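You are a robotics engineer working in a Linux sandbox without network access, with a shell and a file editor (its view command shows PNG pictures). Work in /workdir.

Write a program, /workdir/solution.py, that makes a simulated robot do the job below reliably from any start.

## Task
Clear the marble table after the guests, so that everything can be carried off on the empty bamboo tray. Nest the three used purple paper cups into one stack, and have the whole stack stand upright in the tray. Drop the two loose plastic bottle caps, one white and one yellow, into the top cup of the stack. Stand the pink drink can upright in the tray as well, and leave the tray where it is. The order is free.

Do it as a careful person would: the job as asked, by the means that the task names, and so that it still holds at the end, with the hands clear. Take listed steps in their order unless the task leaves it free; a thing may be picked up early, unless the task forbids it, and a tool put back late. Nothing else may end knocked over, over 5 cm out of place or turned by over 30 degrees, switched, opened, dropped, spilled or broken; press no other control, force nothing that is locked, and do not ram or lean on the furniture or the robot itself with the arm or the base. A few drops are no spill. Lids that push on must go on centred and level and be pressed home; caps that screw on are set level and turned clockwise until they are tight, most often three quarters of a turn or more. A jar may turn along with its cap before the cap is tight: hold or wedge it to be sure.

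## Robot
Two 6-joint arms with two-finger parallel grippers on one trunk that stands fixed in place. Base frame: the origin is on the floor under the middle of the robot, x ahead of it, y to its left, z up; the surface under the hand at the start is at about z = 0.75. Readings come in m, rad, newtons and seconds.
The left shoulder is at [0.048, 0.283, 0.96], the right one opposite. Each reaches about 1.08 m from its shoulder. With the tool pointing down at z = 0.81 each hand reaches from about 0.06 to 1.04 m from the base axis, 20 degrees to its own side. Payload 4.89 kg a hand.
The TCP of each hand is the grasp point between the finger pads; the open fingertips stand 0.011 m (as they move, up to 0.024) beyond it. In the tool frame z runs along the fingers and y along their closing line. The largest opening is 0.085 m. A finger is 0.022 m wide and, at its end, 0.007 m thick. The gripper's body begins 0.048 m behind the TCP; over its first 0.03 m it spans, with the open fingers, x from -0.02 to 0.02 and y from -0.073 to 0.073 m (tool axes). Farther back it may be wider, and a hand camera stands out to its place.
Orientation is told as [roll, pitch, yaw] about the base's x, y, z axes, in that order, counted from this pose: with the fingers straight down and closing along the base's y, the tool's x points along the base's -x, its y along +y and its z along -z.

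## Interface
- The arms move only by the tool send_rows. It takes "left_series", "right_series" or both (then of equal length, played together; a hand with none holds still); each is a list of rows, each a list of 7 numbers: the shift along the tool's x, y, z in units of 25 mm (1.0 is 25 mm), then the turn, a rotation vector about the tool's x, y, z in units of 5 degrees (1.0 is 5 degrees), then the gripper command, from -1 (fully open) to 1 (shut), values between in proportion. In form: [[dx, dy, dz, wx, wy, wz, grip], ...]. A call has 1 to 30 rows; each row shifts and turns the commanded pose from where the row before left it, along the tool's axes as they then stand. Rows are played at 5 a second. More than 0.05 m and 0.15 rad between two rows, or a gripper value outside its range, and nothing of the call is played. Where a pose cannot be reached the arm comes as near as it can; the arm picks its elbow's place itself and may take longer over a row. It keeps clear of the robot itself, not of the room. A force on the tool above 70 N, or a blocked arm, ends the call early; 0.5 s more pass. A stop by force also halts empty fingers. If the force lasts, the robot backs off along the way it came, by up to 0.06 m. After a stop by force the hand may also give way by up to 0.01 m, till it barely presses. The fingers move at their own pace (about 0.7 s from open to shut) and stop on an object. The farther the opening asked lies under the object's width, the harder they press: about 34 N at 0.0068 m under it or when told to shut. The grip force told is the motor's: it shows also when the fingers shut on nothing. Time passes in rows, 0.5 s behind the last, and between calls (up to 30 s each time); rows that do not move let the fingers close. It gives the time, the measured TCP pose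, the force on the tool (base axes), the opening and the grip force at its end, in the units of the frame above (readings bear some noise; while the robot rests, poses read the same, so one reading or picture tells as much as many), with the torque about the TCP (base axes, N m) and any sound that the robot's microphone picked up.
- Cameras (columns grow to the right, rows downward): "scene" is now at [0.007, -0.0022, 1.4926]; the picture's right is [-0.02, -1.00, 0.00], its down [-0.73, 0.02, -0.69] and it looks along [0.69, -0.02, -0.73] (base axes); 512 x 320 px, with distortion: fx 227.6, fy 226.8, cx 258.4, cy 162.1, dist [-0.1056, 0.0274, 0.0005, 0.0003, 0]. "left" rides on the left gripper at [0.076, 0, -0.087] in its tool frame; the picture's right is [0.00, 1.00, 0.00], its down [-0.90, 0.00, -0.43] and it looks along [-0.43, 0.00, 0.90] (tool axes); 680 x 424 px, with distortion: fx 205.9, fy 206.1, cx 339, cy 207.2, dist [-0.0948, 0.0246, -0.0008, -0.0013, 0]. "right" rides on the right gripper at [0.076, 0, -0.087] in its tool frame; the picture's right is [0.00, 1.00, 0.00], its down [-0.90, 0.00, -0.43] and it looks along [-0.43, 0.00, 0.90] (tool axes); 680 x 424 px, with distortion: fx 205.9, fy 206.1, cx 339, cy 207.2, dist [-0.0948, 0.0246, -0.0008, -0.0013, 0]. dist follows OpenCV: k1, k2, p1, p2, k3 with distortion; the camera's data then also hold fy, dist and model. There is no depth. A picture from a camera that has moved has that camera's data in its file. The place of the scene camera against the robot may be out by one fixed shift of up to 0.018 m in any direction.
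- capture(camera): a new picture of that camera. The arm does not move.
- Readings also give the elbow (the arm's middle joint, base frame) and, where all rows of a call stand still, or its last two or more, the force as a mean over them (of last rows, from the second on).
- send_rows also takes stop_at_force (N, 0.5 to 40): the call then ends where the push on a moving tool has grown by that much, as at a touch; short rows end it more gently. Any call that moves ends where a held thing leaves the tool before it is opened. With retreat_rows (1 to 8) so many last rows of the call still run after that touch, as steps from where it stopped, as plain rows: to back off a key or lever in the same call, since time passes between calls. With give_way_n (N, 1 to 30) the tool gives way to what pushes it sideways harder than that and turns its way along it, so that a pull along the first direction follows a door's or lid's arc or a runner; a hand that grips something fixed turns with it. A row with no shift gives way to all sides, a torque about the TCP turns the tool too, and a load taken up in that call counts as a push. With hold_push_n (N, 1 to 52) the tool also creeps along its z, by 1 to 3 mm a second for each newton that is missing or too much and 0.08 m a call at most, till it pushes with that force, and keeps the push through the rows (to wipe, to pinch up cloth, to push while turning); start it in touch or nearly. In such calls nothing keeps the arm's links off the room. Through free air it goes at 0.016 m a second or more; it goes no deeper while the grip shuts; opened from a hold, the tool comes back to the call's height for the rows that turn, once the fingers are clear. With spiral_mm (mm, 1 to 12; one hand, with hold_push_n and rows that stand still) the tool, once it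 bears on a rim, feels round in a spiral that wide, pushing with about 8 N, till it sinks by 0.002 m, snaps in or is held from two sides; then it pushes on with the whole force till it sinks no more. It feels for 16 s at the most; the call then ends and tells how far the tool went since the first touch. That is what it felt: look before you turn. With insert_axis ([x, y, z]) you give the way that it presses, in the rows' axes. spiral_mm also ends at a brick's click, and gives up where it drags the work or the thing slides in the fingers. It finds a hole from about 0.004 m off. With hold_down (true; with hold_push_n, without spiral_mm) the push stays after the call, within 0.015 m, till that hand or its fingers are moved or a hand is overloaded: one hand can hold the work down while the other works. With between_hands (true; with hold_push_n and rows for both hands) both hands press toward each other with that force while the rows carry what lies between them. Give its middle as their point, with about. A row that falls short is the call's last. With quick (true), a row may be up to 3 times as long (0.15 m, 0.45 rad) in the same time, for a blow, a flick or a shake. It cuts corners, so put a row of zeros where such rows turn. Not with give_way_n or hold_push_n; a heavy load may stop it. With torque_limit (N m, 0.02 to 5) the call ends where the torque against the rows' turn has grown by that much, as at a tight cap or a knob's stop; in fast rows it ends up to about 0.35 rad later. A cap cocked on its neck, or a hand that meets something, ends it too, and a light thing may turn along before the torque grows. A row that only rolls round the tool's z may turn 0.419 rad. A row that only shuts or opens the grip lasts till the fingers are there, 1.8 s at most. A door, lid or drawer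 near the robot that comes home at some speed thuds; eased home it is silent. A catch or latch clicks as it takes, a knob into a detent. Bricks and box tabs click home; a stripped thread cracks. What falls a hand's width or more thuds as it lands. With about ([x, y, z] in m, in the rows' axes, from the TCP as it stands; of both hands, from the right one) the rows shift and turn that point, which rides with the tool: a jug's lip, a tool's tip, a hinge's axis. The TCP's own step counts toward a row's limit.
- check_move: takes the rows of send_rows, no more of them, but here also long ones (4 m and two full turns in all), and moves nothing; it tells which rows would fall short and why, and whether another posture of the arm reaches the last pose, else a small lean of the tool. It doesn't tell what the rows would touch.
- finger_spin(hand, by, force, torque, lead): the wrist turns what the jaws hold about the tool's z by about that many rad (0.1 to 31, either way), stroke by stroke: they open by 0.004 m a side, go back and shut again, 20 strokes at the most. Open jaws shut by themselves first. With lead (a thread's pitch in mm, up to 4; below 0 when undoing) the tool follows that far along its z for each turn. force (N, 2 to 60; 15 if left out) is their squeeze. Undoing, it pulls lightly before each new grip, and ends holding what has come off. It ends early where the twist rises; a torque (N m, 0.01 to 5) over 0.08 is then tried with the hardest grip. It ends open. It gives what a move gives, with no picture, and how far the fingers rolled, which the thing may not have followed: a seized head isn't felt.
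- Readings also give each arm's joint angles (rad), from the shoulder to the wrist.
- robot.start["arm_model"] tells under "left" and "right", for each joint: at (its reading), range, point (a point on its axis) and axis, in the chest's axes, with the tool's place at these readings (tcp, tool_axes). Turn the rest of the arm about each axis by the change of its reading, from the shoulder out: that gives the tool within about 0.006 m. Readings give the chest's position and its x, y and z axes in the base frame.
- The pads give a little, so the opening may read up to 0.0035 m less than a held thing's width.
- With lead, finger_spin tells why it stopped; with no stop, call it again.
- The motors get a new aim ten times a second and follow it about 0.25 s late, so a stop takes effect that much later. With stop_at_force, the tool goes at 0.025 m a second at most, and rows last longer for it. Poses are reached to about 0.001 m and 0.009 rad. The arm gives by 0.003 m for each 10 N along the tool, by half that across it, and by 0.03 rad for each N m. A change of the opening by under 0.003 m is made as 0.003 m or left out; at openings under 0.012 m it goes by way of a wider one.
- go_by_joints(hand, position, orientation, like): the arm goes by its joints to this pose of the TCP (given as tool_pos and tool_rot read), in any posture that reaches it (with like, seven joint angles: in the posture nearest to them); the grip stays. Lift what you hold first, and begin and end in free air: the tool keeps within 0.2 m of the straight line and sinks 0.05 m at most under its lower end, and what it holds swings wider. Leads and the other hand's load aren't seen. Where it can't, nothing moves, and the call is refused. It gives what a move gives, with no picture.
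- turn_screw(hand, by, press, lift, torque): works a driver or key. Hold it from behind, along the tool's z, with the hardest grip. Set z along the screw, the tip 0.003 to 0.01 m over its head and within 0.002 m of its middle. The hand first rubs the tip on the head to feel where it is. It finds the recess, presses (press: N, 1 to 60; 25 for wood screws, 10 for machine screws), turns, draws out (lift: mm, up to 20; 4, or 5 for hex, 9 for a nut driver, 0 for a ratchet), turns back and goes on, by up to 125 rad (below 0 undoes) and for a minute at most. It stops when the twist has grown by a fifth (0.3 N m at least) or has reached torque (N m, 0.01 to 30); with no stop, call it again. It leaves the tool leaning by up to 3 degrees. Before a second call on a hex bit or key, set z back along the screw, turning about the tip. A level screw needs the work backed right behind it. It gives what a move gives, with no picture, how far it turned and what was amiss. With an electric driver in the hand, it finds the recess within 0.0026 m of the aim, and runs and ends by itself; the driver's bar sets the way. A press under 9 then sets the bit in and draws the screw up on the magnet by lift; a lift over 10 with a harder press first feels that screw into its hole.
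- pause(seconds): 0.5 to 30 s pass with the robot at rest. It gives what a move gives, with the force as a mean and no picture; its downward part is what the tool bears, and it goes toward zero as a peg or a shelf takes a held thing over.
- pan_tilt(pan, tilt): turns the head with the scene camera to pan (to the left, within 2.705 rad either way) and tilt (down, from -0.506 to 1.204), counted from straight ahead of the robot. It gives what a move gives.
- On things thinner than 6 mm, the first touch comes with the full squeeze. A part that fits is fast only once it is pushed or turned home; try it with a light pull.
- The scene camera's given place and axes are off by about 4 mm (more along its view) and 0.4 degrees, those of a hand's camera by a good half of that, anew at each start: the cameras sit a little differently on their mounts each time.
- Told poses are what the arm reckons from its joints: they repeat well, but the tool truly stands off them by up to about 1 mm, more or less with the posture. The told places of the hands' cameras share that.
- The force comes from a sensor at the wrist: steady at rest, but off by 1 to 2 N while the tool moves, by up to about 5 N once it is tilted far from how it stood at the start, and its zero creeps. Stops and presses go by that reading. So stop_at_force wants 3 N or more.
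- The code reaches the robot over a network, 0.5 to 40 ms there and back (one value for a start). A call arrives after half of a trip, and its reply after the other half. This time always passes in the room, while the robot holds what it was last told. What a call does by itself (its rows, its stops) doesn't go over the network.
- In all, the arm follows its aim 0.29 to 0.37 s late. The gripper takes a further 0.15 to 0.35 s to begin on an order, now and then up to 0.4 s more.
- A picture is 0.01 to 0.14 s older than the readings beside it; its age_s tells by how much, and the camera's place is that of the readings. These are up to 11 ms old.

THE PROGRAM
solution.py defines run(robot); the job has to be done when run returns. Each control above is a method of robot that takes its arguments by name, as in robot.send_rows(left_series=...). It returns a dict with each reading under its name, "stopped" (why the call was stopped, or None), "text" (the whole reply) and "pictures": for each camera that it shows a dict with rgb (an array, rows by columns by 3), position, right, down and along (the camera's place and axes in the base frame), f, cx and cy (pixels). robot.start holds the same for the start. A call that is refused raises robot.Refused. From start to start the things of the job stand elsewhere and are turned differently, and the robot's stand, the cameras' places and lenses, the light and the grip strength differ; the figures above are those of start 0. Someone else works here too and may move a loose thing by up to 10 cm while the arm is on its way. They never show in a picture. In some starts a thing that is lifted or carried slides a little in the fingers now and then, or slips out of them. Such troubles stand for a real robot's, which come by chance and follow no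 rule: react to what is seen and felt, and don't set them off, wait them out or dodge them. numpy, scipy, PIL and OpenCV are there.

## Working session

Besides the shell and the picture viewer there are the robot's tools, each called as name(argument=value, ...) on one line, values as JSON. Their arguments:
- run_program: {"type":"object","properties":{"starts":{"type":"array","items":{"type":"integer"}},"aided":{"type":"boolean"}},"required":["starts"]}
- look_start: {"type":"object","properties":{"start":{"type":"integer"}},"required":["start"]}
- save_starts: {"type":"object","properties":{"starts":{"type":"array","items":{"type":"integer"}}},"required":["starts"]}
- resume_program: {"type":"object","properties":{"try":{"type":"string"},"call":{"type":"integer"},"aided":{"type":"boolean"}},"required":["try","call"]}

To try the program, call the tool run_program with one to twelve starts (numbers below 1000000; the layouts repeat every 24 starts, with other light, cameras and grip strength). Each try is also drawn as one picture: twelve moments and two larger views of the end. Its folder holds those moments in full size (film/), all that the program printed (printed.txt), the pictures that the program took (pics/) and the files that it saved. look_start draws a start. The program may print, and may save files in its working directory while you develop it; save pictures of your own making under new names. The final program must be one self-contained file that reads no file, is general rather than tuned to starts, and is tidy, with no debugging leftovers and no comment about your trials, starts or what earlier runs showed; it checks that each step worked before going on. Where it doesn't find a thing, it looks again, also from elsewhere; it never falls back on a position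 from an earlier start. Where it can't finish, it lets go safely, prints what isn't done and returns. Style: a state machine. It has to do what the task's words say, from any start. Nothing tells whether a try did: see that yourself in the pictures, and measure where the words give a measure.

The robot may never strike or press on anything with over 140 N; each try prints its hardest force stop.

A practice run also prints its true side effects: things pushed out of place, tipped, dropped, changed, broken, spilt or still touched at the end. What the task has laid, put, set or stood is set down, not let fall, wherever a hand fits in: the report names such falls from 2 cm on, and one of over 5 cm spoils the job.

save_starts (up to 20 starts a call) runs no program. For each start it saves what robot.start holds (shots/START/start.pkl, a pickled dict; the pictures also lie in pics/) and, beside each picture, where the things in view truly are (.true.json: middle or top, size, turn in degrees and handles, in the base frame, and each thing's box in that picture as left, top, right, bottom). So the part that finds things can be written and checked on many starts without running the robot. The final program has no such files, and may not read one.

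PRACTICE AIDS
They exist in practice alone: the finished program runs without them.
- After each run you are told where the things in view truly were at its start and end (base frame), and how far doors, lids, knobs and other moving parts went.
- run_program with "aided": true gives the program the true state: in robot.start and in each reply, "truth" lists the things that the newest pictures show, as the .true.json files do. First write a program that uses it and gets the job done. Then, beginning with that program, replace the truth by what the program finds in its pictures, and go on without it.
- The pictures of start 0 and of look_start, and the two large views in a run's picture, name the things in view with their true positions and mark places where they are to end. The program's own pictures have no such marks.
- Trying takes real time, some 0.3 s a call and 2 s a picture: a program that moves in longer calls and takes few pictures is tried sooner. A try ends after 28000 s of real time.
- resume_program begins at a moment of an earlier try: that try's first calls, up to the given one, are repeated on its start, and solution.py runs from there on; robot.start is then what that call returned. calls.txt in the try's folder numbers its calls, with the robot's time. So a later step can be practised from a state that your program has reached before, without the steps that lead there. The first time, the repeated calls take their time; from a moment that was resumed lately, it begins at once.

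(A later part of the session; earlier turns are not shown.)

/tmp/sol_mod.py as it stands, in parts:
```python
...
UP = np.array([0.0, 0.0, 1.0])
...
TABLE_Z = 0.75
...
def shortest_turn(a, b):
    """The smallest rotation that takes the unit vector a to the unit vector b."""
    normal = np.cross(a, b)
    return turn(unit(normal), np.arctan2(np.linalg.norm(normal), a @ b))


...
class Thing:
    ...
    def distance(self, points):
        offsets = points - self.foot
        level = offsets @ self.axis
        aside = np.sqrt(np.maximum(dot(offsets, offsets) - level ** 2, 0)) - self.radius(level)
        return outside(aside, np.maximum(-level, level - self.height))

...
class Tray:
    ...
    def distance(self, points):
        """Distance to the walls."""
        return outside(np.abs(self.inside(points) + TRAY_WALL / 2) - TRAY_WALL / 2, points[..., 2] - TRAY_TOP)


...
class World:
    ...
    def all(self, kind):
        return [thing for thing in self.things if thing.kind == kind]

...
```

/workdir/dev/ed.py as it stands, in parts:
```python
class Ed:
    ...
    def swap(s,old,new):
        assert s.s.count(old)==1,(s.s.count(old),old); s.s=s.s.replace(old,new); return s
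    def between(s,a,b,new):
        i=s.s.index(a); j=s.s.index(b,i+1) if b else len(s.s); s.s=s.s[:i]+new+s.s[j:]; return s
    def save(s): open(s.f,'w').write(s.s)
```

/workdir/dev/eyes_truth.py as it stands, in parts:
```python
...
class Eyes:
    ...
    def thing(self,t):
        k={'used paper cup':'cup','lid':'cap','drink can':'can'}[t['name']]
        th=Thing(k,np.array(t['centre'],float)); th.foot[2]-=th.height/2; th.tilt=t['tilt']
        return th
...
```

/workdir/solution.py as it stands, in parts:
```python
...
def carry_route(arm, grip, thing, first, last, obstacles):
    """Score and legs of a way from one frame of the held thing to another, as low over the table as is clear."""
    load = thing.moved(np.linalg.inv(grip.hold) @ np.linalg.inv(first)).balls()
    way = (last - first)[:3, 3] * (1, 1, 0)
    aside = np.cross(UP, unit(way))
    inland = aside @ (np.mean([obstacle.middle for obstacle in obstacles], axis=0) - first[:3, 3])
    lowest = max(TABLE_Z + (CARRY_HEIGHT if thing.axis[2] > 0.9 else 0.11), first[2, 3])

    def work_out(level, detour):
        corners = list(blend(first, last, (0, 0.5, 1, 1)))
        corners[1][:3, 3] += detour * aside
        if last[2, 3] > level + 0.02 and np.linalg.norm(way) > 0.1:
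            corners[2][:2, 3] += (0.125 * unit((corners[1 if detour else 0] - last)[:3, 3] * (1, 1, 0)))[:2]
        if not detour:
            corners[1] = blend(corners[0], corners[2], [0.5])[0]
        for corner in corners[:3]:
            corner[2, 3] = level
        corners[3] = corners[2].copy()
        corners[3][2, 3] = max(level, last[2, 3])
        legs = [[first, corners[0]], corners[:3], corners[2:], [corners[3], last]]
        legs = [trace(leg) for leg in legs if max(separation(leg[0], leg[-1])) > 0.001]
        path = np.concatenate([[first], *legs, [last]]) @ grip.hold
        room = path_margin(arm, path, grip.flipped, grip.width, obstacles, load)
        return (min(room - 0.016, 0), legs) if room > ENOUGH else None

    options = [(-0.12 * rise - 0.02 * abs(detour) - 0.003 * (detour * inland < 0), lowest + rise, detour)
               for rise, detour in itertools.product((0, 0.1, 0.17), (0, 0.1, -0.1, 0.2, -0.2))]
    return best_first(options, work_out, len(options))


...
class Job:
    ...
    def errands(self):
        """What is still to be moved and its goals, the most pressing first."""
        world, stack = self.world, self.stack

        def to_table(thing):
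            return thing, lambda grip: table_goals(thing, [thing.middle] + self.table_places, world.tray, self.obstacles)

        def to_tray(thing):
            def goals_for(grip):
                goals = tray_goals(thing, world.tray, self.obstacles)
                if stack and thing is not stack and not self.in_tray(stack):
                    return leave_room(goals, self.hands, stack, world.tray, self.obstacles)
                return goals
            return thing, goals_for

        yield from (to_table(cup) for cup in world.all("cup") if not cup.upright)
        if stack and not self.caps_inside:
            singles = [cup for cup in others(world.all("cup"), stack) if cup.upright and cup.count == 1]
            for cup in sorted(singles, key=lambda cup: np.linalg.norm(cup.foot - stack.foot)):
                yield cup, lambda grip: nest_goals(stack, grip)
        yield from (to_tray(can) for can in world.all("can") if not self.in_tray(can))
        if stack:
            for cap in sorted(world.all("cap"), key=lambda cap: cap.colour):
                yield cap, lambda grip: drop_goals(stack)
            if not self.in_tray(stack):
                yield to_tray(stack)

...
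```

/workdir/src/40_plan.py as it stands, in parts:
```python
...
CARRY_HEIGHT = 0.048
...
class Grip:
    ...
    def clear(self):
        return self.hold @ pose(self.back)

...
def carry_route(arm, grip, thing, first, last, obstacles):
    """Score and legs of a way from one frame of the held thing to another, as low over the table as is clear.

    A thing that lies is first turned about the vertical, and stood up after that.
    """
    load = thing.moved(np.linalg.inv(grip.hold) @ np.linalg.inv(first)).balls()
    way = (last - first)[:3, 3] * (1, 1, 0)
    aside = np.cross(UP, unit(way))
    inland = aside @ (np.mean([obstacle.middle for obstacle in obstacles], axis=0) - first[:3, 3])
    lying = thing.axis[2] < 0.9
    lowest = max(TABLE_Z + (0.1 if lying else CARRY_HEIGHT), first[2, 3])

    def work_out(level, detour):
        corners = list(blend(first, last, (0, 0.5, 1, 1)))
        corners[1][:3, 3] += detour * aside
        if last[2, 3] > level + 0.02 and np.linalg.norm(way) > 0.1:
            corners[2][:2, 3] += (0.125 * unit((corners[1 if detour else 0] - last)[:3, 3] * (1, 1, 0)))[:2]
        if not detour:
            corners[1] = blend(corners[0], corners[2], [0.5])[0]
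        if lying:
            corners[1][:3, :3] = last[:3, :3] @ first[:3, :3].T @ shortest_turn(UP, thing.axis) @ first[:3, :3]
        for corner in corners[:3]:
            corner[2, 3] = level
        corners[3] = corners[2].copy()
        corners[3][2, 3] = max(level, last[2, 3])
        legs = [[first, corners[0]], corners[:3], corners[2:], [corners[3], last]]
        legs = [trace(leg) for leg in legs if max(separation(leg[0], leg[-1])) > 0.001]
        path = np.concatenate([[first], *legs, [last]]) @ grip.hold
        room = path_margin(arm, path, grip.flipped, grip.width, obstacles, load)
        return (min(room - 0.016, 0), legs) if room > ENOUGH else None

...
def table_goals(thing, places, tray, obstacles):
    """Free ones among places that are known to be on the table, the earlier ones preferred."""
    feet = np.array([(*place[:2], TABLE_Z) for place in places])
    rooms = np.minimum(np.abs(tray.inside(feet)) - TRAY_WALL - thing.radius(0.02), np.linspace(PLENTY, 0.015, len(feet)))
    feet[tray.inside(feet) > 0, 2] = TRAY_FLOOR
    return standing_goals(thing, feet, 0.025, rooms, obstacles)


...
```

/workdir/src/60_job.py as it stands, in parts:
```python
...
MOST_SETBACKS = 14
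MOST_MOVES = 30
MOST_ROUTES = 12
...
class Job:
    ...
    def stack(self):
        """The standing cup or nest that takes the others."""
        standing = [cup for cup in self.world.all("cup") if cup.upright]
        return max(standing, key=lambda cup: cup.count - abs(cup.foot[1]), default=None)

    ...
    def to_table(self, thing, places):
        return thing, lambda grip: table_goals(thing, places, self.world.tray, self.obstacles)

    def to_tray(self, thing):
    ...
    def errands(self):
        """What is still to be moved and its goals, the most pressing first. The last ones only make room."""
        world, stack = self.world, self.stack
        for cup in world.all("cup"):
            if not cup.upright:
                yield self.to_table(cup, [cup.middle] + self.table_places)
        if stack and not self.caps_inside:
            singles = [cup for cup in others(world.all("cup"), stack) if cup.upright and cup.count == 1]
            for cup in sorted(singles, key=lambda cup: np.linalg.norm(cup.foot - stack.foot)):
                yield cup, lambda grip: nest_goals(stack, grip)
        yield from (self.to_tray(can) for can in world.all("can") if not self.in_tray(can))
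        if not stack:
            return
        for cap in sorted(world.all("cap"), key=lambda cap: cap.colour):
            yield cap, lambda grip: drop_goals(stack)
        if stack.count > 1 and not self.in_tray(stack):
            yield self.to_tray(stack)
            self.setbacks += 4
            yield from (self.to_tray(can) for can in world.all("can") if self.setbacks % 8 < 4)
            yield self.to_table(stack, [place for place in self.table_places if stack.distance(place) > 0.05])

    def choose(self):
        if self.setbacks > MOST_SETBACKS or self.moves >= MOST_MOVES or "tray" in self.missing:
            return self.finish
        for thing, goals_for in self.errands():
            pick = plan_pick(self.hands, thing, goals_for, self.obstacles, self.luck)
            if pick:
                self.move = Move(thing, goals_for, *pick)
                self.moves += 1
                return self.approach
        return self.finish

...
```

```bash
cd /workdir && cat src/50_outline.py src/55_finding.py
```

```text
# --------------------------------------------------------------------------- outlines

# Kinds of edge: weights on the step in red, green and blue from outside to inside, and on its size.
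# They are scaled so that a clear edge answers with about 1 once the marble reads mid grey.
MARBLE_GREY = 90.0
LIGHT = np.array([1, 1, 1, 0]) / 110
PURPLE = np.array([0.5, -1, 0.5, 0]) / 7 - LIGHT / 2
PINK = np.array([1, -1.5, 0.5, 0]) / 16
YELLOW = np.array([0.5, 0.5, -1, 0]) / 35
CHANGE = np.array([0, 0, 0, 1]) / 45

RIM_ROLL = 0.0015
GOLD_BANDS = (0.1288, 0.1345)


@dataclass
class Outline:
    """Points where edges should be seen, the way out of the thing there, and the kind of edge."""
    points: np.ndarray
    outward: np.ndarray
    kinds: np.ndarray
    shown: np.ndarray

    @staticmethod
    def join(parts):
        spread = [(points, outward, np.broadcast_to(kind, (len(points), 4)), np.broadcast_to(shown, len(points)))
                  for points, outward, kind, shown in parts]
        return Outline(*map(np.concatenate, zip(*spread)))


class Circle:
    """A circle round a thing's axis, as seen from the eye."""

    def __init__(self, thing, level, radius, eye, count, taper=0.0):
        radial = ring(0, thing.axis, 1, count)
        self.points = thing.foot + level * thing.axis + radius * radial
        sight = unit(eye - self.points)
        self.above = sight @ thing.axis
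        self.facing = dot(sight, radial) - taper * self.above
        self.upward = unit(cross(sight, cross(thing.axis, radial)))
        self.outward = -np.sign(self.above)[:, None] * self.upward


def flanks(thing, levels, radii, eye, count):
    """The two lines where a conical wall turns away from the eye, and whether there are any."""
    taper = (radii[1] - radii[0]) / (levels[1] - levels[0])
    offset = eye - thing.foot
    along = offset @ thing.axis
    toward = offset - along * thing.axis
    cosine = (radii[0] + (along - levels[0]) * taper) / max(np.linalg.norm(toward), 1e-6)
    limited = np.clip(cosine, -1, 1)
    sides = np.repeat([[-1.0], [1.0]], count, axis=0)
    radial = limited * unit(toward) + sides * np.sqrt(1 - limited ** 2) * cross(thing.axis, unit(toward))
    points = (thing.foot + np.tile(np.linspace(*levels, count), 2)[:, None] * thing.axis
              + np.tile(np.linspace(*radii, count), 2)[:, None] * radial)
    return points, radial, abs(cosine) < 0.9


def cup_outline(cup, eye):
    def past_rims(points):
        clear = np.ones(len(points), bool)
        for level in (CUP_HEIGHT, cup.height):
            centre = cup.foot + level * cup.axis
            share = ((centre - points) @ cup.axis) / ((eye - points) @ cup.axis + 1e-9)
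            crossing = points + share[:, None] * (eye - points)
            clear &= (share < 0) | (share > 1) | (np.linalg.norm(crossing - centre, axis=1) > CUP_RIM + 0.003)
        return clear

    taper = (CUP_MOUTH - CUP_FOOT) / CUP_HEIGHT
    top = Circle(cup, cup.height - RIM_ROLL, CUP_RIM - RIM_ROLL, eye, 48)
    from_above = top.above > 0.08
    apart = (cup.count == 1) | (top.facing < 0.05) | (top.facing > 0.5)
    parts = [(top.points + RIM_ROLL * top.outward, top.outward, LIGHT, from_above & apart),
             (top.points + RIM_ROLL * top.upward, top.upward, LIGHT, (top.above < -0.08) & (top.facing > 0.15))]
    low = Circle(cup, CUP_HEIGHT - RIM_ROLL, CUP_RIM - RIM_ROLL, eye, 40)
    parts.append((low.points - RIM_ROLL * low.upward, -low.upward, LIGHT,
                  (low.facing > 0.15) & ((cup.count > 1) | ~from_above.any())))
    points, outward, shown = flanks(cup, (0.008, 0.14), np.array([0.008, 0.14]) * taper + CUP_FOOT, eye, 12)
    parts.append((points, outward, PURPLE, shown & past_rims(points)))
    foot = Circle(cup, 0.001, CUP_FOOT, eye, 20, taper)
    parts.append((foot.points, foot.outward, PURPLE, (foot.facing * foot.above > 0.03) & past_rims(foot.points)))
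    close = np.linalg.norm(eye - cup.top) < 0.16
    for level, side in zip(GOLD_BANDS, (-1, 1)):
        band = Circle(cup, level, CUP_FOOT + level * taper, eye, 32, taper)
        parts.append((band.points, side * band.upward, 2 * YELLOW, close & (band.facing > 0.45) & past_rims(band.points)))
    return Outline.join(parts)


def can_outline(can, eye):
    points, outward, shown = flanks(can, (0.012, 0.098), (CAN_RADIUS, CAN_RADIUS), eye, 12)
    foot = Circle(can, 0.009, CAN_RADIUS - 0.002, eye, 24)
    shoulder = Circle(can, 0.102, CAN_RADIUS - 0.0005, eye, 32)
    neck = Circle(can, 0.1105, 0.0275, eye, 32)
    return Outline.join([
        (points, outward, 0.6 * PINK + CHANGE, shown),
        (foot.points, foot.outward, PINK, foot.facing * foot.above > 0.05),
        (shoulder.points, shoulder.outward, PINK, (shoulder.above > 0.5) & (np.abs(shoulder.facing) < 0.35)),
        (neck.points, neck.upward, PINK, (neck.facing > -0.25 * neck.above ** 2) & (neck.above > -0.3))])


def cap_outline(cap, eye):
    top, foot = (Circle(cap, level, CAP_RADIUS - 0.001, eye, 28) for level in (CAP_HEIGHT, 0.001))
    if cap.colour == "white":
        return Outline.join([(top.points, top.outward, 1.3 * LIGHT, True)])
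    return Outline.join([(top.points, top.outward, YELLOW, top.facing < 0.1),
                         (foot.points, foot.outward, YELLOW, foot.facing > 0.1)])


def tray_outline(tray):
    parts = []
    shares = np.linspace(-0.92, 0.92, 18)[:, None]
    half = np.r_[TRAY_INNER + TRAY_WALL, 0]
    for way in np.array([(1.0, 0, 0), (-1, 0, 0), (0, 1, 0), (0, -1, 0)]):
        points = apply(tray.frame, (way + shares * cross(UP, way)) * half + TRAY_TOP * UP)
        parts.append((points, np.tile(tray.frame[:3, :3] @ way, (len(points), 1)), 0.6 * YELLOW + 0.5 * LIGHT, True))
    return Outline.join(parts)


def outline_of(model, eye):
    if isinstance(model, Tray):
        return tray_outline(model)
    return {"cup": cup_outline, "can": can_outline, "cap": cap_outline}[model.kind](model, eye)


# --------------------------------------------------------------------------- pictures

def lookup(image, pixels):
    """Bilinear samples of an image at an array of pixels of any shape."""
    flat = pixels.reshape(-1, 2).astype(np.float32)
    padded = np.pad(flat, ((0, 512 - len(flat) % 512), (0, 0))).reshape(-1, 512, 2)
    values = cv2.remap(image, padded, None, cv2.INTER_LINEAR, borderMode=cv2.BORDER_REPLICATE)
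    return values.reshape(-1, *image.shape[2:])[:len(flat)].reshape(pixels.shape[:-1] + image.shape[2:])


@dataclass(eq=False)
class View:
    """One picture with its camera. `mount` corrects the camera's told pose; `hidden` masks the gripper."""
    name: str
    rgb: np.ndarray
    told: np.ndarray
    focal: np.ndarray
    centre: np.ndarray
    dist: np.ndarray
    hidden: np.ndarray
    mount: np.ndarray

    def __post_init__(self):
        self.camera = self.told @ nudge(self.mount, np.eye(4))
        self.eye = self.camera[:3, 3]

    def project(self, points):
        local = (points - self.eye) @ self.camera[:3, :3]
        x, y = np.moveaxis(np.clip(local[..., :2] / np.maximum(local[..., 2:], 1e-3), -3, 3), -1, 0)
        k1, k2, p1, p2, k3 = self.dist
        r2 = x * x + y * y
        gain = 1 + r2 * (k1 + r2 * (k2 + r2 * k3))
        return self.centre + self.focal * np.stack([x * gain + 2 * p1 * x * y + p2 * (r2 + 2 * x * x),
                                                    y * gain + p1 * (r2 + 2 * y * y) + 2 * p2 * x * y], -1)

    def shows(self, pixels):
        return lookup(self.hidden, pixels) == 0

    def hide_gripper(self, tool, gap):
        tip, half = fingertip(gap), gap / 2
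        pad = [*itertools.product((-0.011, 0.011), (half, half + 0.007), (tip, tip - 0.04))]
        links = [*itertools.product((-0.014, 0.014), (half, half + 0.016), (tip - 0.043,)),
                 *itertools.product((-0.016, 0.016), (half + 0.024,), (tip - 0.062,)),
                 *itertools.product((-0.018, 0.018), (0.008, 0.066), (-0.072,))]
        palm = [*itertools.product((-0.02, 0.02), (-0.02, 0.02), (-0.055,)),
                *itertools.product((-0.03, 0.03), (-0.04, 0.04), (-0.076,))]
        for corners, side in itertools.product((pad, links, palm), (-1, 1)):
            pixels = self.project(apply(tool, np.array(corners) * (1, side, 1)))
            hull = cv2.convexHull(np.round(pixels).astype(np.int32))
            cv2.fillConvexPoly(self.hidden, hull, 255)
            cv2.polylines(self.hidden, [hull], True, 255, 11)

    def hide_balls(self, balls):
        depths = (balls[:, :3] - self.eye) @ self.camera[:3, 2]
        for pixel, radius, depth in zip(self.project(balls[:, :3]), balls[:, 3], depths):
            if depth > 0.15:
                cv2.circle(self.hidden, np.round(pixel).astype(int).tolist(), int(self.focal[0] * radius / depth) + 2, 255, -1)


def make_view(name, picture, mount):
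    axes = Rotation.from_matrix(np.stack([picture[key] for key in ("right", "down", "along")], -1)).as_matrix()
    rgb = cv2.GaussianBlur(np.asarray(picture["rgb"], np.float32), (0, 0), 0.6)
    hidden = np.pad(np.zeros(np.array(rgb.shape[:2]) - 6, np.uint8), 3, constant_values=255)
    return View(name, rgb, pose(picture["position"], axes), np.array([picture["f"], picture.get("fy", picture["f"])]),
                np.array([picture["cx"], picture["cy"]]), np.array(picture.get("dist", np.zeros(5))), hidden, mount)


# --------------------------------------------------------------------------- fitting outlines to pictures

def edge_answer(view, pixels, step, kinds):
    change = lookup(view.rgb, pixels - step) - lookup(view.rgb, pixels + step)
    return dot(change, kinds[..., :3]) + kinds[..., 3] * np.linalg.norm(change, axis=-1)


def visible(model, view, blockers=()):
    """The outline, and which of its points the view shows past the gripper and other things."""
    outline = outline_of(model, view.eye)
    shown = outline.shown & view.shows(view.project(outline.points))
    rays = outline.points[:, None] + unit(view.eye - outline.points)[:, None] * np.arange(0.006, 0.4, 0.012)[:, None]
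    for blocker in blockers:
        shown &= blocker.distance(rays).min(1) > 0.002
    return outline, shown


class Edges:
    """The best edge in the picture near each visible point of an outline."""

    def __init__(self, model, view, reach, blockers=()):
        outline, self.shown = visible(model, view, blockers)
        points, kinds = outline.points[self.shown], outline.kinds[self.shown]
        pixels = view.project(points)
        away = view.project(points + 0.001 * outline.outward[self.shown]) - pixels
        self.normals = unit(away)
        self.reach = np.clip(reach * view.focal[0] / np.linalg.norm(points - view.eye, axis=1), 2.0, 40.0)
        shares = np.linspace(-1, 1, 41)
        line = pixels[:, None] + (self.reach[:, None] * shares)[..., None] * self.normals[:, None]
        step = np.maximum(self.reach / 20, 1.2)[:, None, None] * self.normals[:, None]
        answers = edge_answer(view, line, step, kinds[:, None]) * view.shows(line)
        best = np.argmax(np.sqrt(np.maximum(answers, 0)) * (1 - 0.3 * shares ** 2), axis=1)
        self.miss = shares[best]
        self.found = pixels + (self.reach * self.miss)[:, None] * self.normals
        lighting = np.clip(lookup(view.rgb, self.found).mean(-1) / MARBLE_GREY, 0.5, 1)
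        self.strength = np.clip(answers[np.arange(len(best)), best] / lighting, 0, 1) * (np.abs(self.miss) < 1)

    def residuals(self, model, view):
        pixels = view.project(outline_of(model, view.eye).points[self.shown])
        return dot(pixels - self.found, self.normals)


def fit(build, spread, reaches, blockers=lambda index: ()):
    """Parameters, each about zero with the given spread, for which the (model, view) pairs of `build` agree best."""
    spread = np.asarray(spread, float)
    values = np.zeros(len(spread))
    for reach in reaches:
        pairs = build(values * spread)
        edges = [Edges(model, view, reach, blockers(i)) for i, (model, view) in enumerate(pairs)]
        used = [i for i, edge in enumerate(edges) if edge.shown.any()]
        if not used:
            break

        def residuals(candidate):
            trial = build(candidate * spread)
            return np.concatenate([edges[i].residuals(*trial[i]) for i in used])

        base = residuals(values)
        slopes = np.stack([(residuals(values + nudge) - base) / 0.01 for nudge in 0.01 * np.eye(len(values))], 1)
        strength, width = (np.concatenate([getattr(edges[i], key) for i in used]) for key in ("strength", "reach"))
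        change = np.zeros(len(values))
        for tolerance in (1.0, 0.5, 0.3, 0.25):
            weights = 0.3 * strength ** 2 / (1 + ((base + slopes @ change) / (tolerance * width)) ** 2) ** 2
            change = -np.linalg.solve(slopes.T * weights @ slopes + np.eye(len(values)), slopes.T * weights @ base + values)
        values = values + change
    return values * spread


def weight(model, view):
    """How much a point of the model's outline counts in a view; far views tell less."""
    return min(0.5 / np.linalg.norm(model.middle - view.eye), 1.0)


def support(model, views, blockers=(), reach=0.004, expected=0):
    """The share of the visible outline that has a clear edge close by; little to see counts against it."""
    edges = [(Edges(model, view, reach, blockers), weight(model, view)) for view in views]
    votes = sum(share * np.sum(edge.strength * (1 - edge.miss ** 2)) for edge, share in edges)
    return votes / (max(sum(share * len(edge.miss) for edge, share in edges), expected) + 3)


def lattice(reach, step, first=(1, 0, 0), second=(0, 1, 0)):
    """Shifts that fill a square, level unless two other directions are given."""
    offsets = np.arange(-reach, reach + 1e-9, step)
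    return np.array(list(itertools.product(offsets, offsets))) @ np.array([first, second])


def scan(models, views, shifts, width):
    """Try the models at all shifts and return each at its best one, the best first."""
    ranked = []
    for model in models:
        total, seen = np.zeros(len(shifts)), np.full(len(shifts), 10.0)
        for view in views:
            outline = outline_of(model, view.eye)
            points, outward, kinds = (part[outline.shown][::2] for part in (outline.points, outline.outward, outline.kinds))
            if len(points):
                pixels = view.project(points + shifts[:, None])
                away = view.project(points + width * outward) - view.project(points)
                shown = view.shows(pixels)
                answers = edge_answer(view, pixels, away + 0.7 * unit(away), kinds)
                total += np.sum(np.clip(answers, -0.3, 1) * shown, axis=1)
                seen += shown.sum(1)
        best = np.argmax(total / seen)
        ranked.append((total[best] / seen[best], model.moved(pose(shifts[best]))))
    return [model for _, model in sorted(ranked, key=lambda entry: -entry[0])]


def nudge(values, frame):
    """The transform that shifts and turns by six values, given in a frame."""
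    return frame @ pose(values[:3], Rotation.from_rotvec(values[3:]).as_matrix()) @ np.linalg.inv(frame)


def nudged(model, x, y, spin=0.0):
    """The model shifted over the table and turned about the vertical through its middle."""
    return model.moved(nudge((x, y, 0, 0, 0, spin), pose(model.middle)))


def settle(model, views, blockers=(), reaches=(0.008, 0.005, 0.003, 0.003)):
    """Fit something that rests on the table or the tray."""
    nested = getattr(model, "count", 1) > 1

    def candidate(values):
        moved = nudged(model, *values[:3])
        return replace(moved, extra=model.extra + values[3]) if nested else moved

    spread = (0.02, 0.02, 0.2, 0.003)[:3 + nested]
    return candidate(fit(lambda values: list(itertools.product([candidate(values)], views)), spread, reaches,
                         lambda index: blockers))


def loosen(thing, views, frame, spread, blockers=(), reaches=(0.006, 0.004, 0.003, 0.002, 0.002)):
    """Fit a thing that may have shifted and tilted in any way; the spread holds along the frame's axes."""
    values = fit(lambda values: list(itertools.product([thing.moved(nudge(values, frame))], views)), spread, reaches,
                 lambda index: blockers)
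    return thing.moved(nudge(values, frame))


def settle_held(thing, views, tool, gap, widely):
    """Fit a thing that may have slid or swung between the pads; returns it with its support.

    A wide search also tries large swings, and a cup that dangles from the fingertips by its rim.
    """
    by_rim = thing.kind == "cup" and thing.count == 1
    tip = tool @ pose((0, 0, fingertip(gap) - 0.003))

    def search(start, rolls, pitches, reach):
        swung = [start.moved(nudge((0, 0, 0, roll, pitch, 0), tip)) for roll in rolls for pitch in pitches]
        return scan(swung, views, lattice(reach, 0.003, tool[:3, 0], tool[:3, 2]), 0.0025)

    starts = [thing] + search(thing, (-0.2, 0, 0.2) if by_rim else (0,), np.arange(-0.6, 0.61, 0.12), 0.027)[:3]
    if widely and by_rim:
        to_tip = tip[:3, 3] - thing.top
        dangling = thing.moved(pose(to_tip - CUP_RIM * unit(to_tip - (to_tip @ thing.axis) * thing.axis)))
        starts += search(dangling, np.arange(-1.65, 1.66, 0.15), np.arange(-0.6, 0.61, 0.3), 0.009)[:6]
    elif widely:
        starts += search(thing, (0,), np.arange(-1.5, 1.51, 0.1), 0.045)[:6]
    spread = (0.005, 0.003, 0.005, 0.1, 0.1, 0.06) if by_rim else (0.005, 0.0015, 0.005, 0.03, 0.06, 0.03)
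    guesses = [loosen(start, views, tip, spread) for start in starts]
    expected = 0.8 * sum(weight(thing, view) * visible(thing, view)[1].sum() for view in views)
    supports = np.array([support(guess, views, reach=0.002, expected=expected) for guess in guesses])
    best = np.argmax(supports - [min(6 * np.linalg.norm(guess.foot - thing.foot), 0.08) for guess in guesses])
    return guesses[best], supports[best]


# --------------------------------------------------------------------------- finding things

TABLE_GRID = np.moveaxis(np.mgrid[0.25:1.25:0.01, -0.6:0.75:0.01, TABLE_Z:1][..., 0], 0, -1)
CAP_COLOURS = ("white", "yellow")
SURE = 0.45

# Colours as log(red / green), log(blue / green) and a tolerance.
TINTS = {"cup": (0.38, 0.40, 0.16), "can": (0.40, 0.08, 0.11), "tray": (0.20, -0.68, 0.18),
         "white": (0.05, -0.12, 0.18), "yellow": (0.20, -1.55, 0.45)}


@dataclass
class World:
    things: list
    tray: Tray

    def all(self, kind):
        return [thing for thing in self.things if thing.kind == kind]

    @property
    def obstacles(self):
        return [*self.things, self.tray]


def tinted(logs, sort):
    red, blue, tolerance = TINTS[sort]
    off = logs[..., [0, 2]] - logs[..., 1:2] - (red, blue)
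    return np.exp(-dot(off, off) / (2 * tolerance ** 2))


def cap_likeness(view, centres, colour, surround=0.031):
    """How clearly the view shows a plain disc of a cap's size and colour round each centre, from 0 to 1."""
    pixels = view.project(centres[..., None, :] + np.r_[ring(0, UP, 0.009, 4), ring(0, UP, surround, 8)])
    logs = np.log(lookup(view.rgb, pixels) + 3)
    marks = logs @ ((0, 0, 1) if colour == "white" else (0, 1, -1))
    contrast = marks[..., :4].min(-1) - np.sort(marks[..., 4:], -1)[..., 5]
    return np.clip(contrast / 0.3 - 0.5, 0, 1) * tinted(logs[..., :4, :].mean(-2), colour) * view.shows(pixels[..., 0, :])


def likely_places(views, sort, count):
    """The places on the table where most views show the colour of a sort of thing."""
    votes = np.zeros(TABLE_GRID.shape[:2])
    if sort in CAP_COLOURS:
        votes += sum(cap_likeness(view, TABLE_GRID + CAP_HEIGHT * UP, sort) for view in views)
        least = 1.1 if sort == "white" else 0.6
    else:
        for view, level in itertools.product(views, (0.005, 0.025) if sort == "tray" else (0.02, 0.05, 0.09)):
            pixels = view.project(TABLE_GRID + level * UP)
            votes += tinted(np.log(lookup(view.rgb, pixels) + 3), sort) * view.shows(pixels)
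        votes, least = cv2.GaussianBlur(votes, (0, 0), 5.0 if sort == "tray" else 1.7), 0.3
    peaks = (votes == cv2.dilate(votes, np.ones((7, 7)))) & (votes > least)
    return TABLE_GRID[peaks][np.argsort(-votes[peaks])[:count]]


def resting(thing, tray):
    """The thing at the height of what it rests on."""
    floor = TRAY_FLOOR if tray.inside(thing.middle) > 0 else TABLE_Z
    height = 0 if thing.upright else thing.radius(0) * np.hypot(*thing.axis[:2])
    return replace(thing, foot=np.r_[thing.foot[:2], floor + height])


def postures(sort, place, lying):
    """The ways in which a sort of thing may stand or lie at a place."""
    if sort in CAP_COLOURS:
        return [Thing("cap", place, colour=sort)]
    things = [Thing(sort, place, extra=extra) for extra in NEST_PITCH * np.arange(3 if sort == "cup" else 1)]
    if not lying:
        return things
    axis = unit(np.array([CUP_HEIGHT, 0, things[0].radius(CUP_HEIGHT) - things[0].radius(0)]))
    return [replace(thing, foot=place - 0.055 * heading, axis=heading)
            for thing in things for heading in turn(UP, SPINS) @ axis]


def overlap(a, b):
    """Whether two things would take up the same room."""
    return min(a.distance(b.balls()[:, :3]).min(), b.distance(a.balls()[:, :3]).min(), a.distance(b.middle)) < -0.004


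def find_tray(views, known, slack):
    """The tray where it was seen last if it is still there, else wherever it is; None if it is not seen."""
    blockers = known.things if known else ()
    trays = [settle(known.tray, views, blockers)] if known else []
    if not trays or support(trays[0], views, blockers, slack) < 0.7:
        for place in likely_places(views, "tray", 2):
            turned = scan([Tray(place[:2], yaw) for yaw in SPINS / 2], views, lattice(0.08, 0.01), 0.008)
            trays += [settle(tray, views, blockers, (0.015, 0.008, 0.004, 0.004)) for tray in turned[:4]]
    supports = [support(tray, views, blockers, slack) for tray in trays]
    return trays[np.argmax(supports)] if max(supports, default=0) > SURE else None


def guesses_for(sort, lying, views, tray, known, found):
    """Fitted things at the likely places and where such things were seen last."""
    places = list(likely_places(views, sort, 6 if sort == "cup" else 4))
    places += [thing.middle for thing in known if thing.kind == sort
               and all(np.linalg.norm((thing.middle - place)[:2]) > 0.02 for place in places)]
    reach, step, width = (0.01, 0.005, 0.003) if sort in CAP_COLOURS else (0.045, 0.0075, 0.005) if lying else (0.03, 0.005, 0.003)
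    guesses = []
    for place in places:
        if all(thing.distance(place + 0.03 * UP) > 0 for thing in found):
            models = scan([resting(model, tray) for model in postures(sort, place, lying)], views, lattice(reach, step), width)
            guesses += [settle(resting(model, tray), views, found) for model in models[:2 + lying]]
    return guesses


def find_things(views, tray, wanted, known, slack):
    """The things of the wanted sorts that the views clearly show, and the sorts that are still missing."""
    found, missing = [], list(wanted)
    for lying in (False, True):
        sorts = sorted(set(missing) - set(CAP_COLOURS if lying else ()))
        guesses = [guess for sort in sorts for guess in guesses_for(sort, lying, views, tray, known, found)]
        while True:
            guesses = [guess for guess in guesses if guess.sort in missing and not any(overlap(guess, thing) for thing in found)]
            supports = [support(guess, views, found, slack) - 0.25 * (guess.kind == "cap") for guess in guesses]
            if max(supports, default=0) < SURE:
                break
            best = guesses[np.argmax(supports)]
            found.append(best)
            for _ in range(min(best.count, missing.count(best.sort))):
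                missing.remove(best.sort)
    return [settle(thing, views, others(found, thing), (0.004, 0.003)) for thing in found], missing


def track(model, views, blockers, reach):
    """A known thing where it is now, at most `reach` from where it was; None if it is not seen."""
    shifts = lattice(reach, 0.006)
    if isinstance(model, Thing):
        for blocker in blockers:
            shifts = shifts[blocker.distance(model.middle + shifts) > 0.01]
    starts = [model] + scan([model] if len(shifts) else [], views, shifts, 0.004)
    guesses = [settle(start, views, blockers) for start in starts]
    supports = [support(guess, views, blockers) for guess in guesses]
    return guesses[np.argmax(supports)] if max(supports) > SURE else None


def top_cap(view, stack):
    """The colour of the cap that a view down into a stack shows as a bright disc on the dark bottom, or None."""
    centres = stack.foot + (stack.extra + 0.03) * stack.axis + lattice(0.01, 0.0025)
    pixels = view.project(centres[:, None] + np.r_[ring(0, UP, 0.009, 8), ring(0, UP, 0.025, 12)])
    logs = np.log(lookup(view.rgb, pixels) + 3)
    contrast = np.percentile(logs[:, :8, 0], 25, axis=1) - np.median(logs[:, 8:, 0], axis=1)
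    _, green, blue = np.median(logs[np.argmax(contrast), :8], axis=0)
    return None if contrast.max() < 0.2 else "yellow" if blue - green < -0.45 else "white"


class Eyes:
    """The three cameras, each with its colour balance and the correction of its mount."""

    def __init__(self, robot, hands):
        self.robot, self.hands = robot, hands
        self.mounts = {name: np.zeros(6) for name in (*HANDS, "scene")}
        self.gains = {}

    def look(self, name):
        view = make_view(name, self.robot.capture(camera=name)["pictures"][name], self.mounts[name])
        for hand in self.hands:
            if hand.name == name:
                view.hide_gripper(hand.pose, hand.gap)
            else:
                view.hide_balls(hand.balls)
        if name not in self.gains:
            pixels = view.project(np.array([0.7, 0.12, TABLE_Z]) + lattice(0.2, 0.01))
            marble = np.median(lookup(view.rgb, pixels)[view.shows(pixels)], axis=0)
            self.gains[name] = np.float32(MARBLE_GREY / np.maximum(marble, 5))
        view.rgb *= self.gains[name]
        return view

    def look_round(self):
        return [self.look(name) for name in self.mounts]

    def calibrate(self, views, world):
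        """Correct the mounts so that all views agree on where the things stand."""
        models = world.obstacles
        blockers = [others(world.things, model) for model in models]

        def adjust(names, mount_spread, place_spread, reaches):
            chosen = [view for view in views if view.name in names]

            def build(values):
                mounts = dict(zip(names, values[:6 * len(names)].reshape(-1, 6)))
                places = values[6 * len(names):].reshape(-1, 3) if place_spread else np.zeros((len(models), 3))
                return list(itertools.product([nudged(model, *place) for model, place in zip(models, places)],
                                              [replace(view, mount=mounts[view.name]) for view in chosen]))

            spread = np.r_[np.tile(np.repeat(mount_spread, 3), len(names)), np.tile(place_spread, len(models))]
            pairs = build(fit(build, spread, reaches, lambda index: blockers[index // len(chosen)]))
            self.mounts.update({view.name: view.mount for _, view in pairs})
            return [model for model, _ in pairs[::len(chosen)]]

        models = adjust(HANDS, (0.002, 0.003), (0.01, 0.01, 0.05), (0.008, 0.005, 0.003, 0.003))
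        adjust(("scene",), (0.012, 0.008), (), (0.025, 0.015, 0.008, 0.005, 0.003))
```

```bash
cd /workdir && cat build.sh dev/ed.py dev/ev.sh dev/trace.py && cat dev/ksim.py
```

```text
#!/bin/sh
# ./build.sh dev  -> with tracing;  ./build.sh -> final
cd /workdir
if [ "$1" = dev ]; then cat src/*.py dev/trace.py $2 > solution.py; else cat src/*.py > solution.py; fi
python -c "import ast;ast.parse(open('solution.py').read())"
class Ed:
    def __init__(s,f): s.f='/workdir/'+f; s.s=open(s.f).read()
    def swap(s,old,new):
        assert s.s.count(old)==1,(s.s.count(old),old); s.s=s.s.replace(old,new); return s
    def between(s,a,b,new):
        i=s.s.index(a); j=s.s.index(b,i+1) if b else len(s.s); s.s=s.s[:i]+new+s.s[j:]; return s
    def save(s): open(s.f,'w').write(s.s)
#!/bin/sh
# events of a batch
for d in /workdir/runs/$1_*; do echo "== $(basename $d)"; grep -E "STOP|Setback|CHANGED|CRASH|Not done|held 2|missing \['" $d/out.txt | sed -E "s/\('(cup|can|white|yellow|tray|cupx.)', .*missing/... missing/" | cut -c1-${2:-150}; done


# ---- dev tracing
import json, builtins, time, traceback
_LOG=[]
def print(*a):
    with open('out.txt','a') as f: builtins.print(*a,file=f)
def _r(v,n=3): return np.round(v,n).tolist()
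def _d(t): return None if t is None else ('tray',_r(t.centre),round(float(np.degrees(t.yaw)))) if isinstance(t,Tray) else (t.sort+('x%d'%t.count if t.count>1 else ''),_r(t.middle-t.extra/2*t.axis),round(float(np.degrees(np.arccos(min(t.axis[2],1))))))
_STATE=['']
class _Robot:
    def __init__(s,r): s.r=r; s.start=r.start; s.Refused=r.Refused; s.rd=dict(r.start); s.truth=[]; s.n=0
    def __getattr__(s,name):
        def call(**k):
            s.n+=1
            out=getattr(s.r,name)(**k)
            if name=='capture':
                c=k['camera']; rd=s.rd; s.truth=out.get('truth',[])
                _LOG.append(dict(cam=c,tag=_STATE[0],truth=s.truth,t=rd['t'],n=s.n,pos=[float(x) for x in out['pictures'][c]['position']],gap=rd.get(c+'_finger_gap'),tp=rd.get(c+'_tool_pos'),tr=rd.get(c+'_tool_rot'),
                    hands={h:[rd[h+'_tool_pos'],rd[h+'_tool_rot'],rd[h+'_finger_gap'],rd[h+'_joint angles']] for h in HANDS}))
                json.dump(_LOG,open('log.json','w'),default=lambda a:a.tolist())
            else:
                s.rd.update(out)
                if out.get('stopped') and 'as was asked' not in out['stopped']: print('    STOP',s.n,name,out['stopped'][:110])
            return out
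        return call
def _err(robot,t):
    names={'cup':'used paper cup','cap':'lid','can':'drink can'}
    if t is None or isinstance(t,Tray): return ''
    c=[x for x in robot.truth if x['name']==names[t.kind] and 'centre' in x]
    if not c: return ''
    mid=t.middle-t.extra/2*t.axis; b=min(c,key=lambda x:np.linalg.norm(x['centre']-mid))
    return 'err%s/%s'%(_r((mid-b['centre'])*1000,0),b['tilt'])
def _wrap(name):
    f=getattr(Job,name)
    def g(self):
        _STATE[0]=name; t0=time.process_time()
        nxt=f(self); m=self.move; info=''
        if name in('begin','survey') and self.world: info=' '.join(str(_d(t))+_err(self.robot,t) for t in self.obstacles)+' missing %s in %s'%(self.missing,self.caps_inside)
        if name=='begin': info+=' mounts %s'%{k:_r(v*1000,1) for k,v in self.eyes.mounts.items()}
        if name=='choose' and m: info='%s %s spin %d flipped %s cost %.3f'%(_d(m.thing),m.hand.name,np.degrees(m.spin),m.grip.flipped,m.grip.cost)
        if name=='approach': info='%s %s'%(_d(m.thing),_err(self.robot,m.thing))
        if name in('grasp','check_hold','lower'): info='%s gap %.4f bite %.3f %s'%(_d(m.load),m.hand.gap,m.grip.bite,_err(self.robot,m.load))+(' CHANGED' if name=='check_hold' and m.route is None and m.goal else '')
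        if name=='lay_route': info='goal %s room %.3f legs %d'%(_d(m.goal.thing),m.goal.room,len(m.route))
        if name=='check_goal': info='%s -> %s'%(_d(m.goal.into or self.world.tray),nxt.__name__)
        if name=='let_go': info='in %s'%self.caps_inside
        if name!='carry': print('%6.1f #%d %s (%.1fs) %s'%(self.readings['t'],self.robot.n,name,time.process_time()-t0,info))
        return nxt
    g.__name__=name
    setattr(Job,name,g)
for _n in 'begin survey choose approach grasp check_hold lay_route carry check_goal lower let_go recover finish'.split(): _wrap(_n)
_sh=settle_held
def settle_held(thing,views,tool,gap,widely):
    r=_sh(thing,views,tool,gap,widely)
    if r[1]<0.62 or len(views)>1: print('      held',len(views),widely,'%.2f'%r[1],_d(r[0]))
    return r
def run(robot):
    try: Job(_Robot(robot)).run()
    except Exception: print('CRASH',traceback.format_exc()); builtins.print('CRASH'); raise
    builtins.print([l.strip() for l in open('out.txt') if l.startswith(('Setback','Done','Not done'))])
import os; os.environ['OMP_NUM_THREADS']=os.environ['OPENBLAS_NUM_THREADS']='1'
from vis import *
import copy,time,collections,traceback
from multiprocessing import Pool
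Rot=S.Rotation
class Fake:
    class Refused(Exception): pass
    def __init__(s,st,models):
        s.start={k:v for k,v in st.items() if k!='pictures'}; s.rd=dict(s.start)
        s.things=[m for m in models if isinstance(m,S.Thing)]; s.tray=[m for m in models if isinstance(m,S.Tray)][0]
        s.arms={h:S.Arm(h,st) for h in S.HANDS}; s.held={}; s.flip={h:False for h in S.HANDS}
        s.pose={h:S.pose(st[h+'_tool_pos'],Rot.from_euler('xyz',st[h+'_tool_rot']).as_matrix()@S.TOOL_DOWN) for h in S.HANDS}
        s.gap={h:0.085 for h in S.HANDS}; s.notes=[]; s.caps=set(); s.high=collections.defaultdict(float); s.rows=0; s.job=None; s.tight=1; s.arms_gap=1
    def reply(s):
        for h in S.HANDS:
            s.rd[h+'_tool_pos']=s.pose[h][:3,3].copy(); s.rd[h+'_tool_rot']=Rot.from_matrix(s.pose[h][:3,:3]@S.TOOL_DOWN).as_euler('xyz')
            s.rd[h+'_finger_gap']=s.gap[h]; s.rd[h+'_joint angles']=np.insert(s.arms[h].solve(s.pose[h],s.flip[h])[0],2,0)
        return dict(s.rd,stopped=None)
    def pan_tilt(s,**k): return s.reply()
    def balls(s,h): return np.concatenate([S.place_balls(s.pose[h],S.gripper_balls(s.gap[h])),s.arms[h].solve(s.pose[h],s.flip[h])[2]])
    def go_by_joints(s,hand,position,orientation,like):
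        s.pose[hand]=S.pose(position,Rot.from_euler('xyz',orientation).as_matrix()@S.TOOL_DOWN); s.flip[hand]=like[5]<0; return s.reply()
    def send_rows(s,left_series=None,right_series=None,**k):
        h='left' if left_series else 'right'
        for r in left_series or right_series:
            r=np.array(r); s.rows+=1
            assert np.linalg.norm(r[:3])*0.025<=0.05 and np.radians(np.linalg.norm(r[3:6])*5)<=0.15,r
            s.pose[h]=s.pose[h]@S.pose(r[:3]*0.025,Rot.from_rotvec(r[3:6]*5,degrees=True).as_matrix()); want=(1-r[6])/2*0.085
            j,spare,_=s.arms[h].solve(s.pose[h],s.flip[h])
            if spare<0 or (j<s.arms[h].limits[:,0]).any() or (j>s.arms[h].limits[:,1]).any(): s.notes.append('unreachable')
            a,b=s.balls('left'),s.balls('right'); s.arms_gap=min(s.arms_gap,(np.linalg.norm(a[:,None,:3]-b[None,:,:3],axis=-1)-a[:,None,3]-b[None,:,3]).min())
            m=s.job.move
            if h in s.held:
                th,rel=s.held[h]; n=rel.moved(s.pose[h]); th.foot,th.axis=n.foot,n.axis
                if th.kind=='can' or th.count>1: s.high[th.kind]=max(s.high[th.kind],th.foot[2]-0.75)
                if want>s.gap[h]: s.release(th); del s.held[h]; s.gap[h]=want
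            elif m and m.hand.name==h and m.frame is not None and want<m.grip.width-0.003:
                th=min(s.things,key=lambda t:np.linalg.norm(t.middle-m.thing.middle)); s.held[h]=th,th.moved(np.linalg.inv(s.pose[h])); s.gap[h]=m.grip.width
            else: s.gap[h]=want
            obs=[t for t in s.things if not(m and (np.linalg.norm(t.middle-m.thing.middle)<0.01 or (m.goal and np.linalg.norm((t.foot-m.goal.thing.foot)[:2])<0.01))) and t is not s.held.get(h,(0,))[0]]
            s.tight=min(s.tight,S.clearance(s.balls(h),obs+[s.tray]))
        return s.reply()
    def release(s,th):
        for o in s.things:
            if o is not th and o.kind=='cup' and o.upright and np.linalg.norm((o.foot-th.foot)[:2])<0.02:
                s.things.remove(th)
                if th.kind=='cup': o.extra+=0.0155*th.count
                else: s.caps.add(th.colour)
                return
        th.axis=S.UP.copy(); th.foot=S.resting(th,s.tray).foot
class KJob(S.Job):
    def take_stock(s,views,slack=0):
        s.world=S.World([replace(t) for t in s.robot.things],copy.copy(s.robot.tray)); s.caps_inside=set(s.robot.caps); s.missing=[]
S.Eyes.look=lambda s,n:1
S.Eyes.calibrate=lambda *a:None
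S.track=lambda m,*a:copy.copy(m)
S.settle_held=lambda t,*a,**k:(t,0.9)
S.top_cap=lambda *a:None
LAY=[(start(s),) for s in range(1)]
def layout(s): return truth_models(truth(s))
def on_table(p,tray): return 0.36<p[0]<1.1 and -0.38<p[1]<0.58
def disturb(ms,rng,mode):
    things=[m for m in ms if isinstance(m,S.Thing)]; tray=[m for m in ms if isinstance(m,S.Tray)][0]
    cups=sorted([t for t in things if t.kind=='cup'],key=lambda c:abs(c.foot[1]))
    if mode in('stack2','stack3'):
        n=int(mode[-1]); cups[0].extra=0.0155*(n-1)
        for c in cups[1:n]: ms.remove(c); things.remove(c)
    th={'cup':lambda:rng.choice(cups),'can':lambda:[t for t in things if t.kind=='can'][0],'stack2':lambda:cups[0],'stack3':lambda:cups[0],'move':lambda:rng.choice(things)}[mode]()
    for _ in range(200):
        a=rng.uniform(0,6.283); p=th.foot+rng.uniform(0.03,0.1 if mode=='move' else 0.15)*np.array([np.cos(a),np.sin(a),0])
        new=replace(th,foot=p) if mode=='move' else S.resting([m for m in S.postures(th.sort,p,True) if m.count==th.count][rng.integers(24)],tray)
        if on_table(p,tray) and S.clearance(new.balls(),S.others(ms,th))>0.012 and tray.inside(new.middle)<0: ms[ms.index(th)]=new; return
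def one(arg):
    s,mode,seed=arg; ms=layout(s); rng=np.random.default_rng([s,seed])
    if mode!='plain': disturb(ms,rng,mode)
    desc=[(m.sort,m.count,m.middle[:2].round(2).tolist(),m.axis.round(1).tolist() if not m.upright else '') if isinstance(m,S.Thing) else ('tray',m.centre.round(2).tolist(),round(np.degrees(m.yaw))) for m in ms]
    r=Fake(start(s),ms); out=[]; S.print=lambda *a:out.append(' '.join(map(str,a))); r.job=KJob(r); t0=time.process_time()
    try: r.job.run()
    except Exception: out.append(traceback.format_exc())
    return dict(arg=arg,out=out,high={k:round(v,3) for k,v in r.high.items()},notes=set(r.notes),moves=r.job.moves,cpu=time.process_time()-t0,tight=r.tight,arms=r.arms_gap,desc=desc)
if __name__=='__main__':
    args=[(s,m,k) for m in sys.argv[1].split(',') for k in range(int(sys.argv[2])) for s in (map(int,sys.argv[3].split(',')) if len(sys.argv)>3 else range(24))]
    with Pool(2) as p: R=p.map(one,args,1)
    for r in R:
        hi={k:v for k,v in r['high'].items() if v>(0.06 if r['arg'][1] in('plain','move','cup') else 0.12)}
        if r['out']!=['Done.'] or hi or r['notes'] or r['tight']<0.002 or r['arms']<0.05: print(r['arg'],r['out'][-3:],hi,r['notes'] or '','tight %.3f arms %.2f'%(r['tight'],r['arms']), r['desc'] if r['out'][-1]!='Done.' and os.environ.get('V') else '')
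    print(len(R),'done',sum(r['out'][-1]=='Done.' for r in R),'cpu %.1f'%np.mean([r['cpu'] for r in R]))
```

```bash
cd /workdir && python - <<'EOF'
import sys; sys.path.insert(0,'dev')
from ed import Ed
e=Ed('src/40_plan.py')
e.swap('''as low over the table as is clear.

    A thing that lies is first turned about the vertical, and stood up after that.
    """''','''as low over the table as is clear."""''')
e.swap('''    lying = thing.axis[2] < 0.9
    lowest = max(TABLE_Z + (0.1 if lying else CARRY_HEIGHT), first[2, 3])
''','''    lowest = max(TABLE_Z + (CARRY_HEIGHT if thing.axis[2] > 0.9 else 0.11), first[2, 3])
''')
e.swap('''        if lying:
            corners[1][:3, :3] = last[:3, :3] @ first[:3, :3].T @ shortest_turn(UP, thing.axis) @ first[:3, :3]
''','')
e.swap('''    feet = np.array([(*place[:2], TABLE_Z) for place in places])
''','''    feet = np.reshape([(*place[:2], TABLE_Z) for place in places], (-1, 3))
''')
e.save()
e=Ed('src/60_job.py')
e.swap('''the most pressing first. The last ones only make room."""''','''the most pressing first."""''')
e.between('''            self.setbacks += 4
''','''    def choose''','''            yield from self.room_makers(stack)

    def room_makers(self, stack):
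        """Errands that may open a way into the tray for the stack, taken in turns."""
        errands = [self.to_tray(can) for can in self.world.all("can")]
        errands.append(self.to_table(stack, [place for place in self.table_places if stack.distance(place) > 0.05]))
        return errands[::-1] if self.moves % 2 else errands

''')
e.swap('MOST_MOVES = 30','MOST_MOVES = 20')
e.save()
EOF
./build.sh dev && cd dev && cat vis.py | head -40; (time python ksim.py plain,move,cup,can,stack3 1) 2>&1 | tail -40
```

```text
from lib import *
S=load()
from dataclasses import replace
def truth_models(truth):
    """models from a truth list (upright things only exact)"""
    out=[]; cups=[]
    for t in truth:
        if t['name']=='bamboo tray' and 'top' in t: out.append(S.Tray(np.array(t['top'][:2]),np.radians(t['yaw'])))
        if 'centre' not in t or t['name'] not in ('used paper cup','lid','drink can'): continue
        k={'used paper cup':'cup','lid':'cap','drink can':'can'}[t['name']]
        th=S.Thing(k,np.array(t['centre'],float)); th.foot[2]-=th.height/2-0.0005; th.tilt=t['tilt']
        if k=='cap': th.colour='white' if th.foot[1]<-0.12 else 'yellow'
        (cups if k=='cup' else out).append(th)
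    st=[]
    for c in sorted(cups,key=lambda c:c.foot[2]):
        for s in st:
            if np.linalg.norm(s.foot[:2]-c.foot[:2])<0.02 and c.foot[2]-s.foot[2]<0.04: s.extra=c.foot[2]-s.foot[2]; break
        else: st.append(c)
    return st+out
def tool_of(e): return S.pose(e['tp'],S.Rotation.from_euler('xyz',e['tr']).as_matrix()@S.TOOL_DOWN)
def gains_of(view):
    g=np.array(list(S.itertools.product(np.arange(0.5,0.9,0.02),np.arange(-0.1,0.36,0.02),[0.75])))
    px=view.project(g); return S.MARBLE_GREY/np.median(S.lookup(view.rgb,px)[view.shows(px)],0)
def mkview(f,j,e,mount=None,gains=None):
    v=S.make_view(e['cam'],picture(f,j),np.zeros(6) if mount is None else mount); v.rgb*=np.float32(1 if gains is None else gains)
    if e['cam']!='scene': v.hide_gripper(tool_of(e),e['gap'])
    return v
def draw(view,models,scale=2,reach=0.003,box=None,mask=True):
    im=np.clip(view.rgb,0,255).astype(np.uint8).copy()
    if mask: im[cv2.Canny(view.hidden,50,100)>0]=(0,120,255)
    im=cv2.resize(im,None,fx=scale,fy=scale,interpolation=cv2.INTER_CUBIC)
    for m in models:
        bl=[o for o in models if o is not m and isinstance(o,S.Thing)]
        E=S.Edges(m,view,reach,bl); px=view.project(S.outline_of(m,view.eye).points[E.shown])
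        for p,s in zip(px,E.strength*(1-E.miss**2)):
            cv2.circle(im,tuple(np.round(((p+0.5)*scale-0.5)*16).astype(int)),20,(int(255*(1-s)),int(255*s),0),-1,cv2.LINE_AA,4)
    return im[:,:,::-1]
def crop(view,models,m,size=340,rad=None,reach=0.003):
    c=m.middle if isinstance(m,S.Thing) else np.array([*m.centre,0.76])
    o=S.outline_of(m,view.eye); px=np.clip(view.project(o.points),0,np.array(view.rgb.shape[1::-1])); lo,hi=px.min(0),px.max(0); u=(lo+hi)/2; r=max(hi-lo)/2*1.15+6
(3, 'cup', 0) ['Not done: the cups are not in one stack; a cup does not stand in the tray'] {}  tight 0.016 arms 0.34 
(4, 'stack3', 0) ['Not done: the white cap is not in the top cup; the yellow cap is not in the top cup; a cup does not stand in the tray'] {}  tight 0.028 arms 0.18 
(6, 'stack3', 0) ['Not done: the white cap is not in the top cup; the yellow cap is not in the top cup; a cup does not stand in the tray'] {}  tight 0.030 arms 0.36 
120 done 117 cpu 4.0

real	4m4.173s
user	7m38.314s
sys	0m23.741s
```

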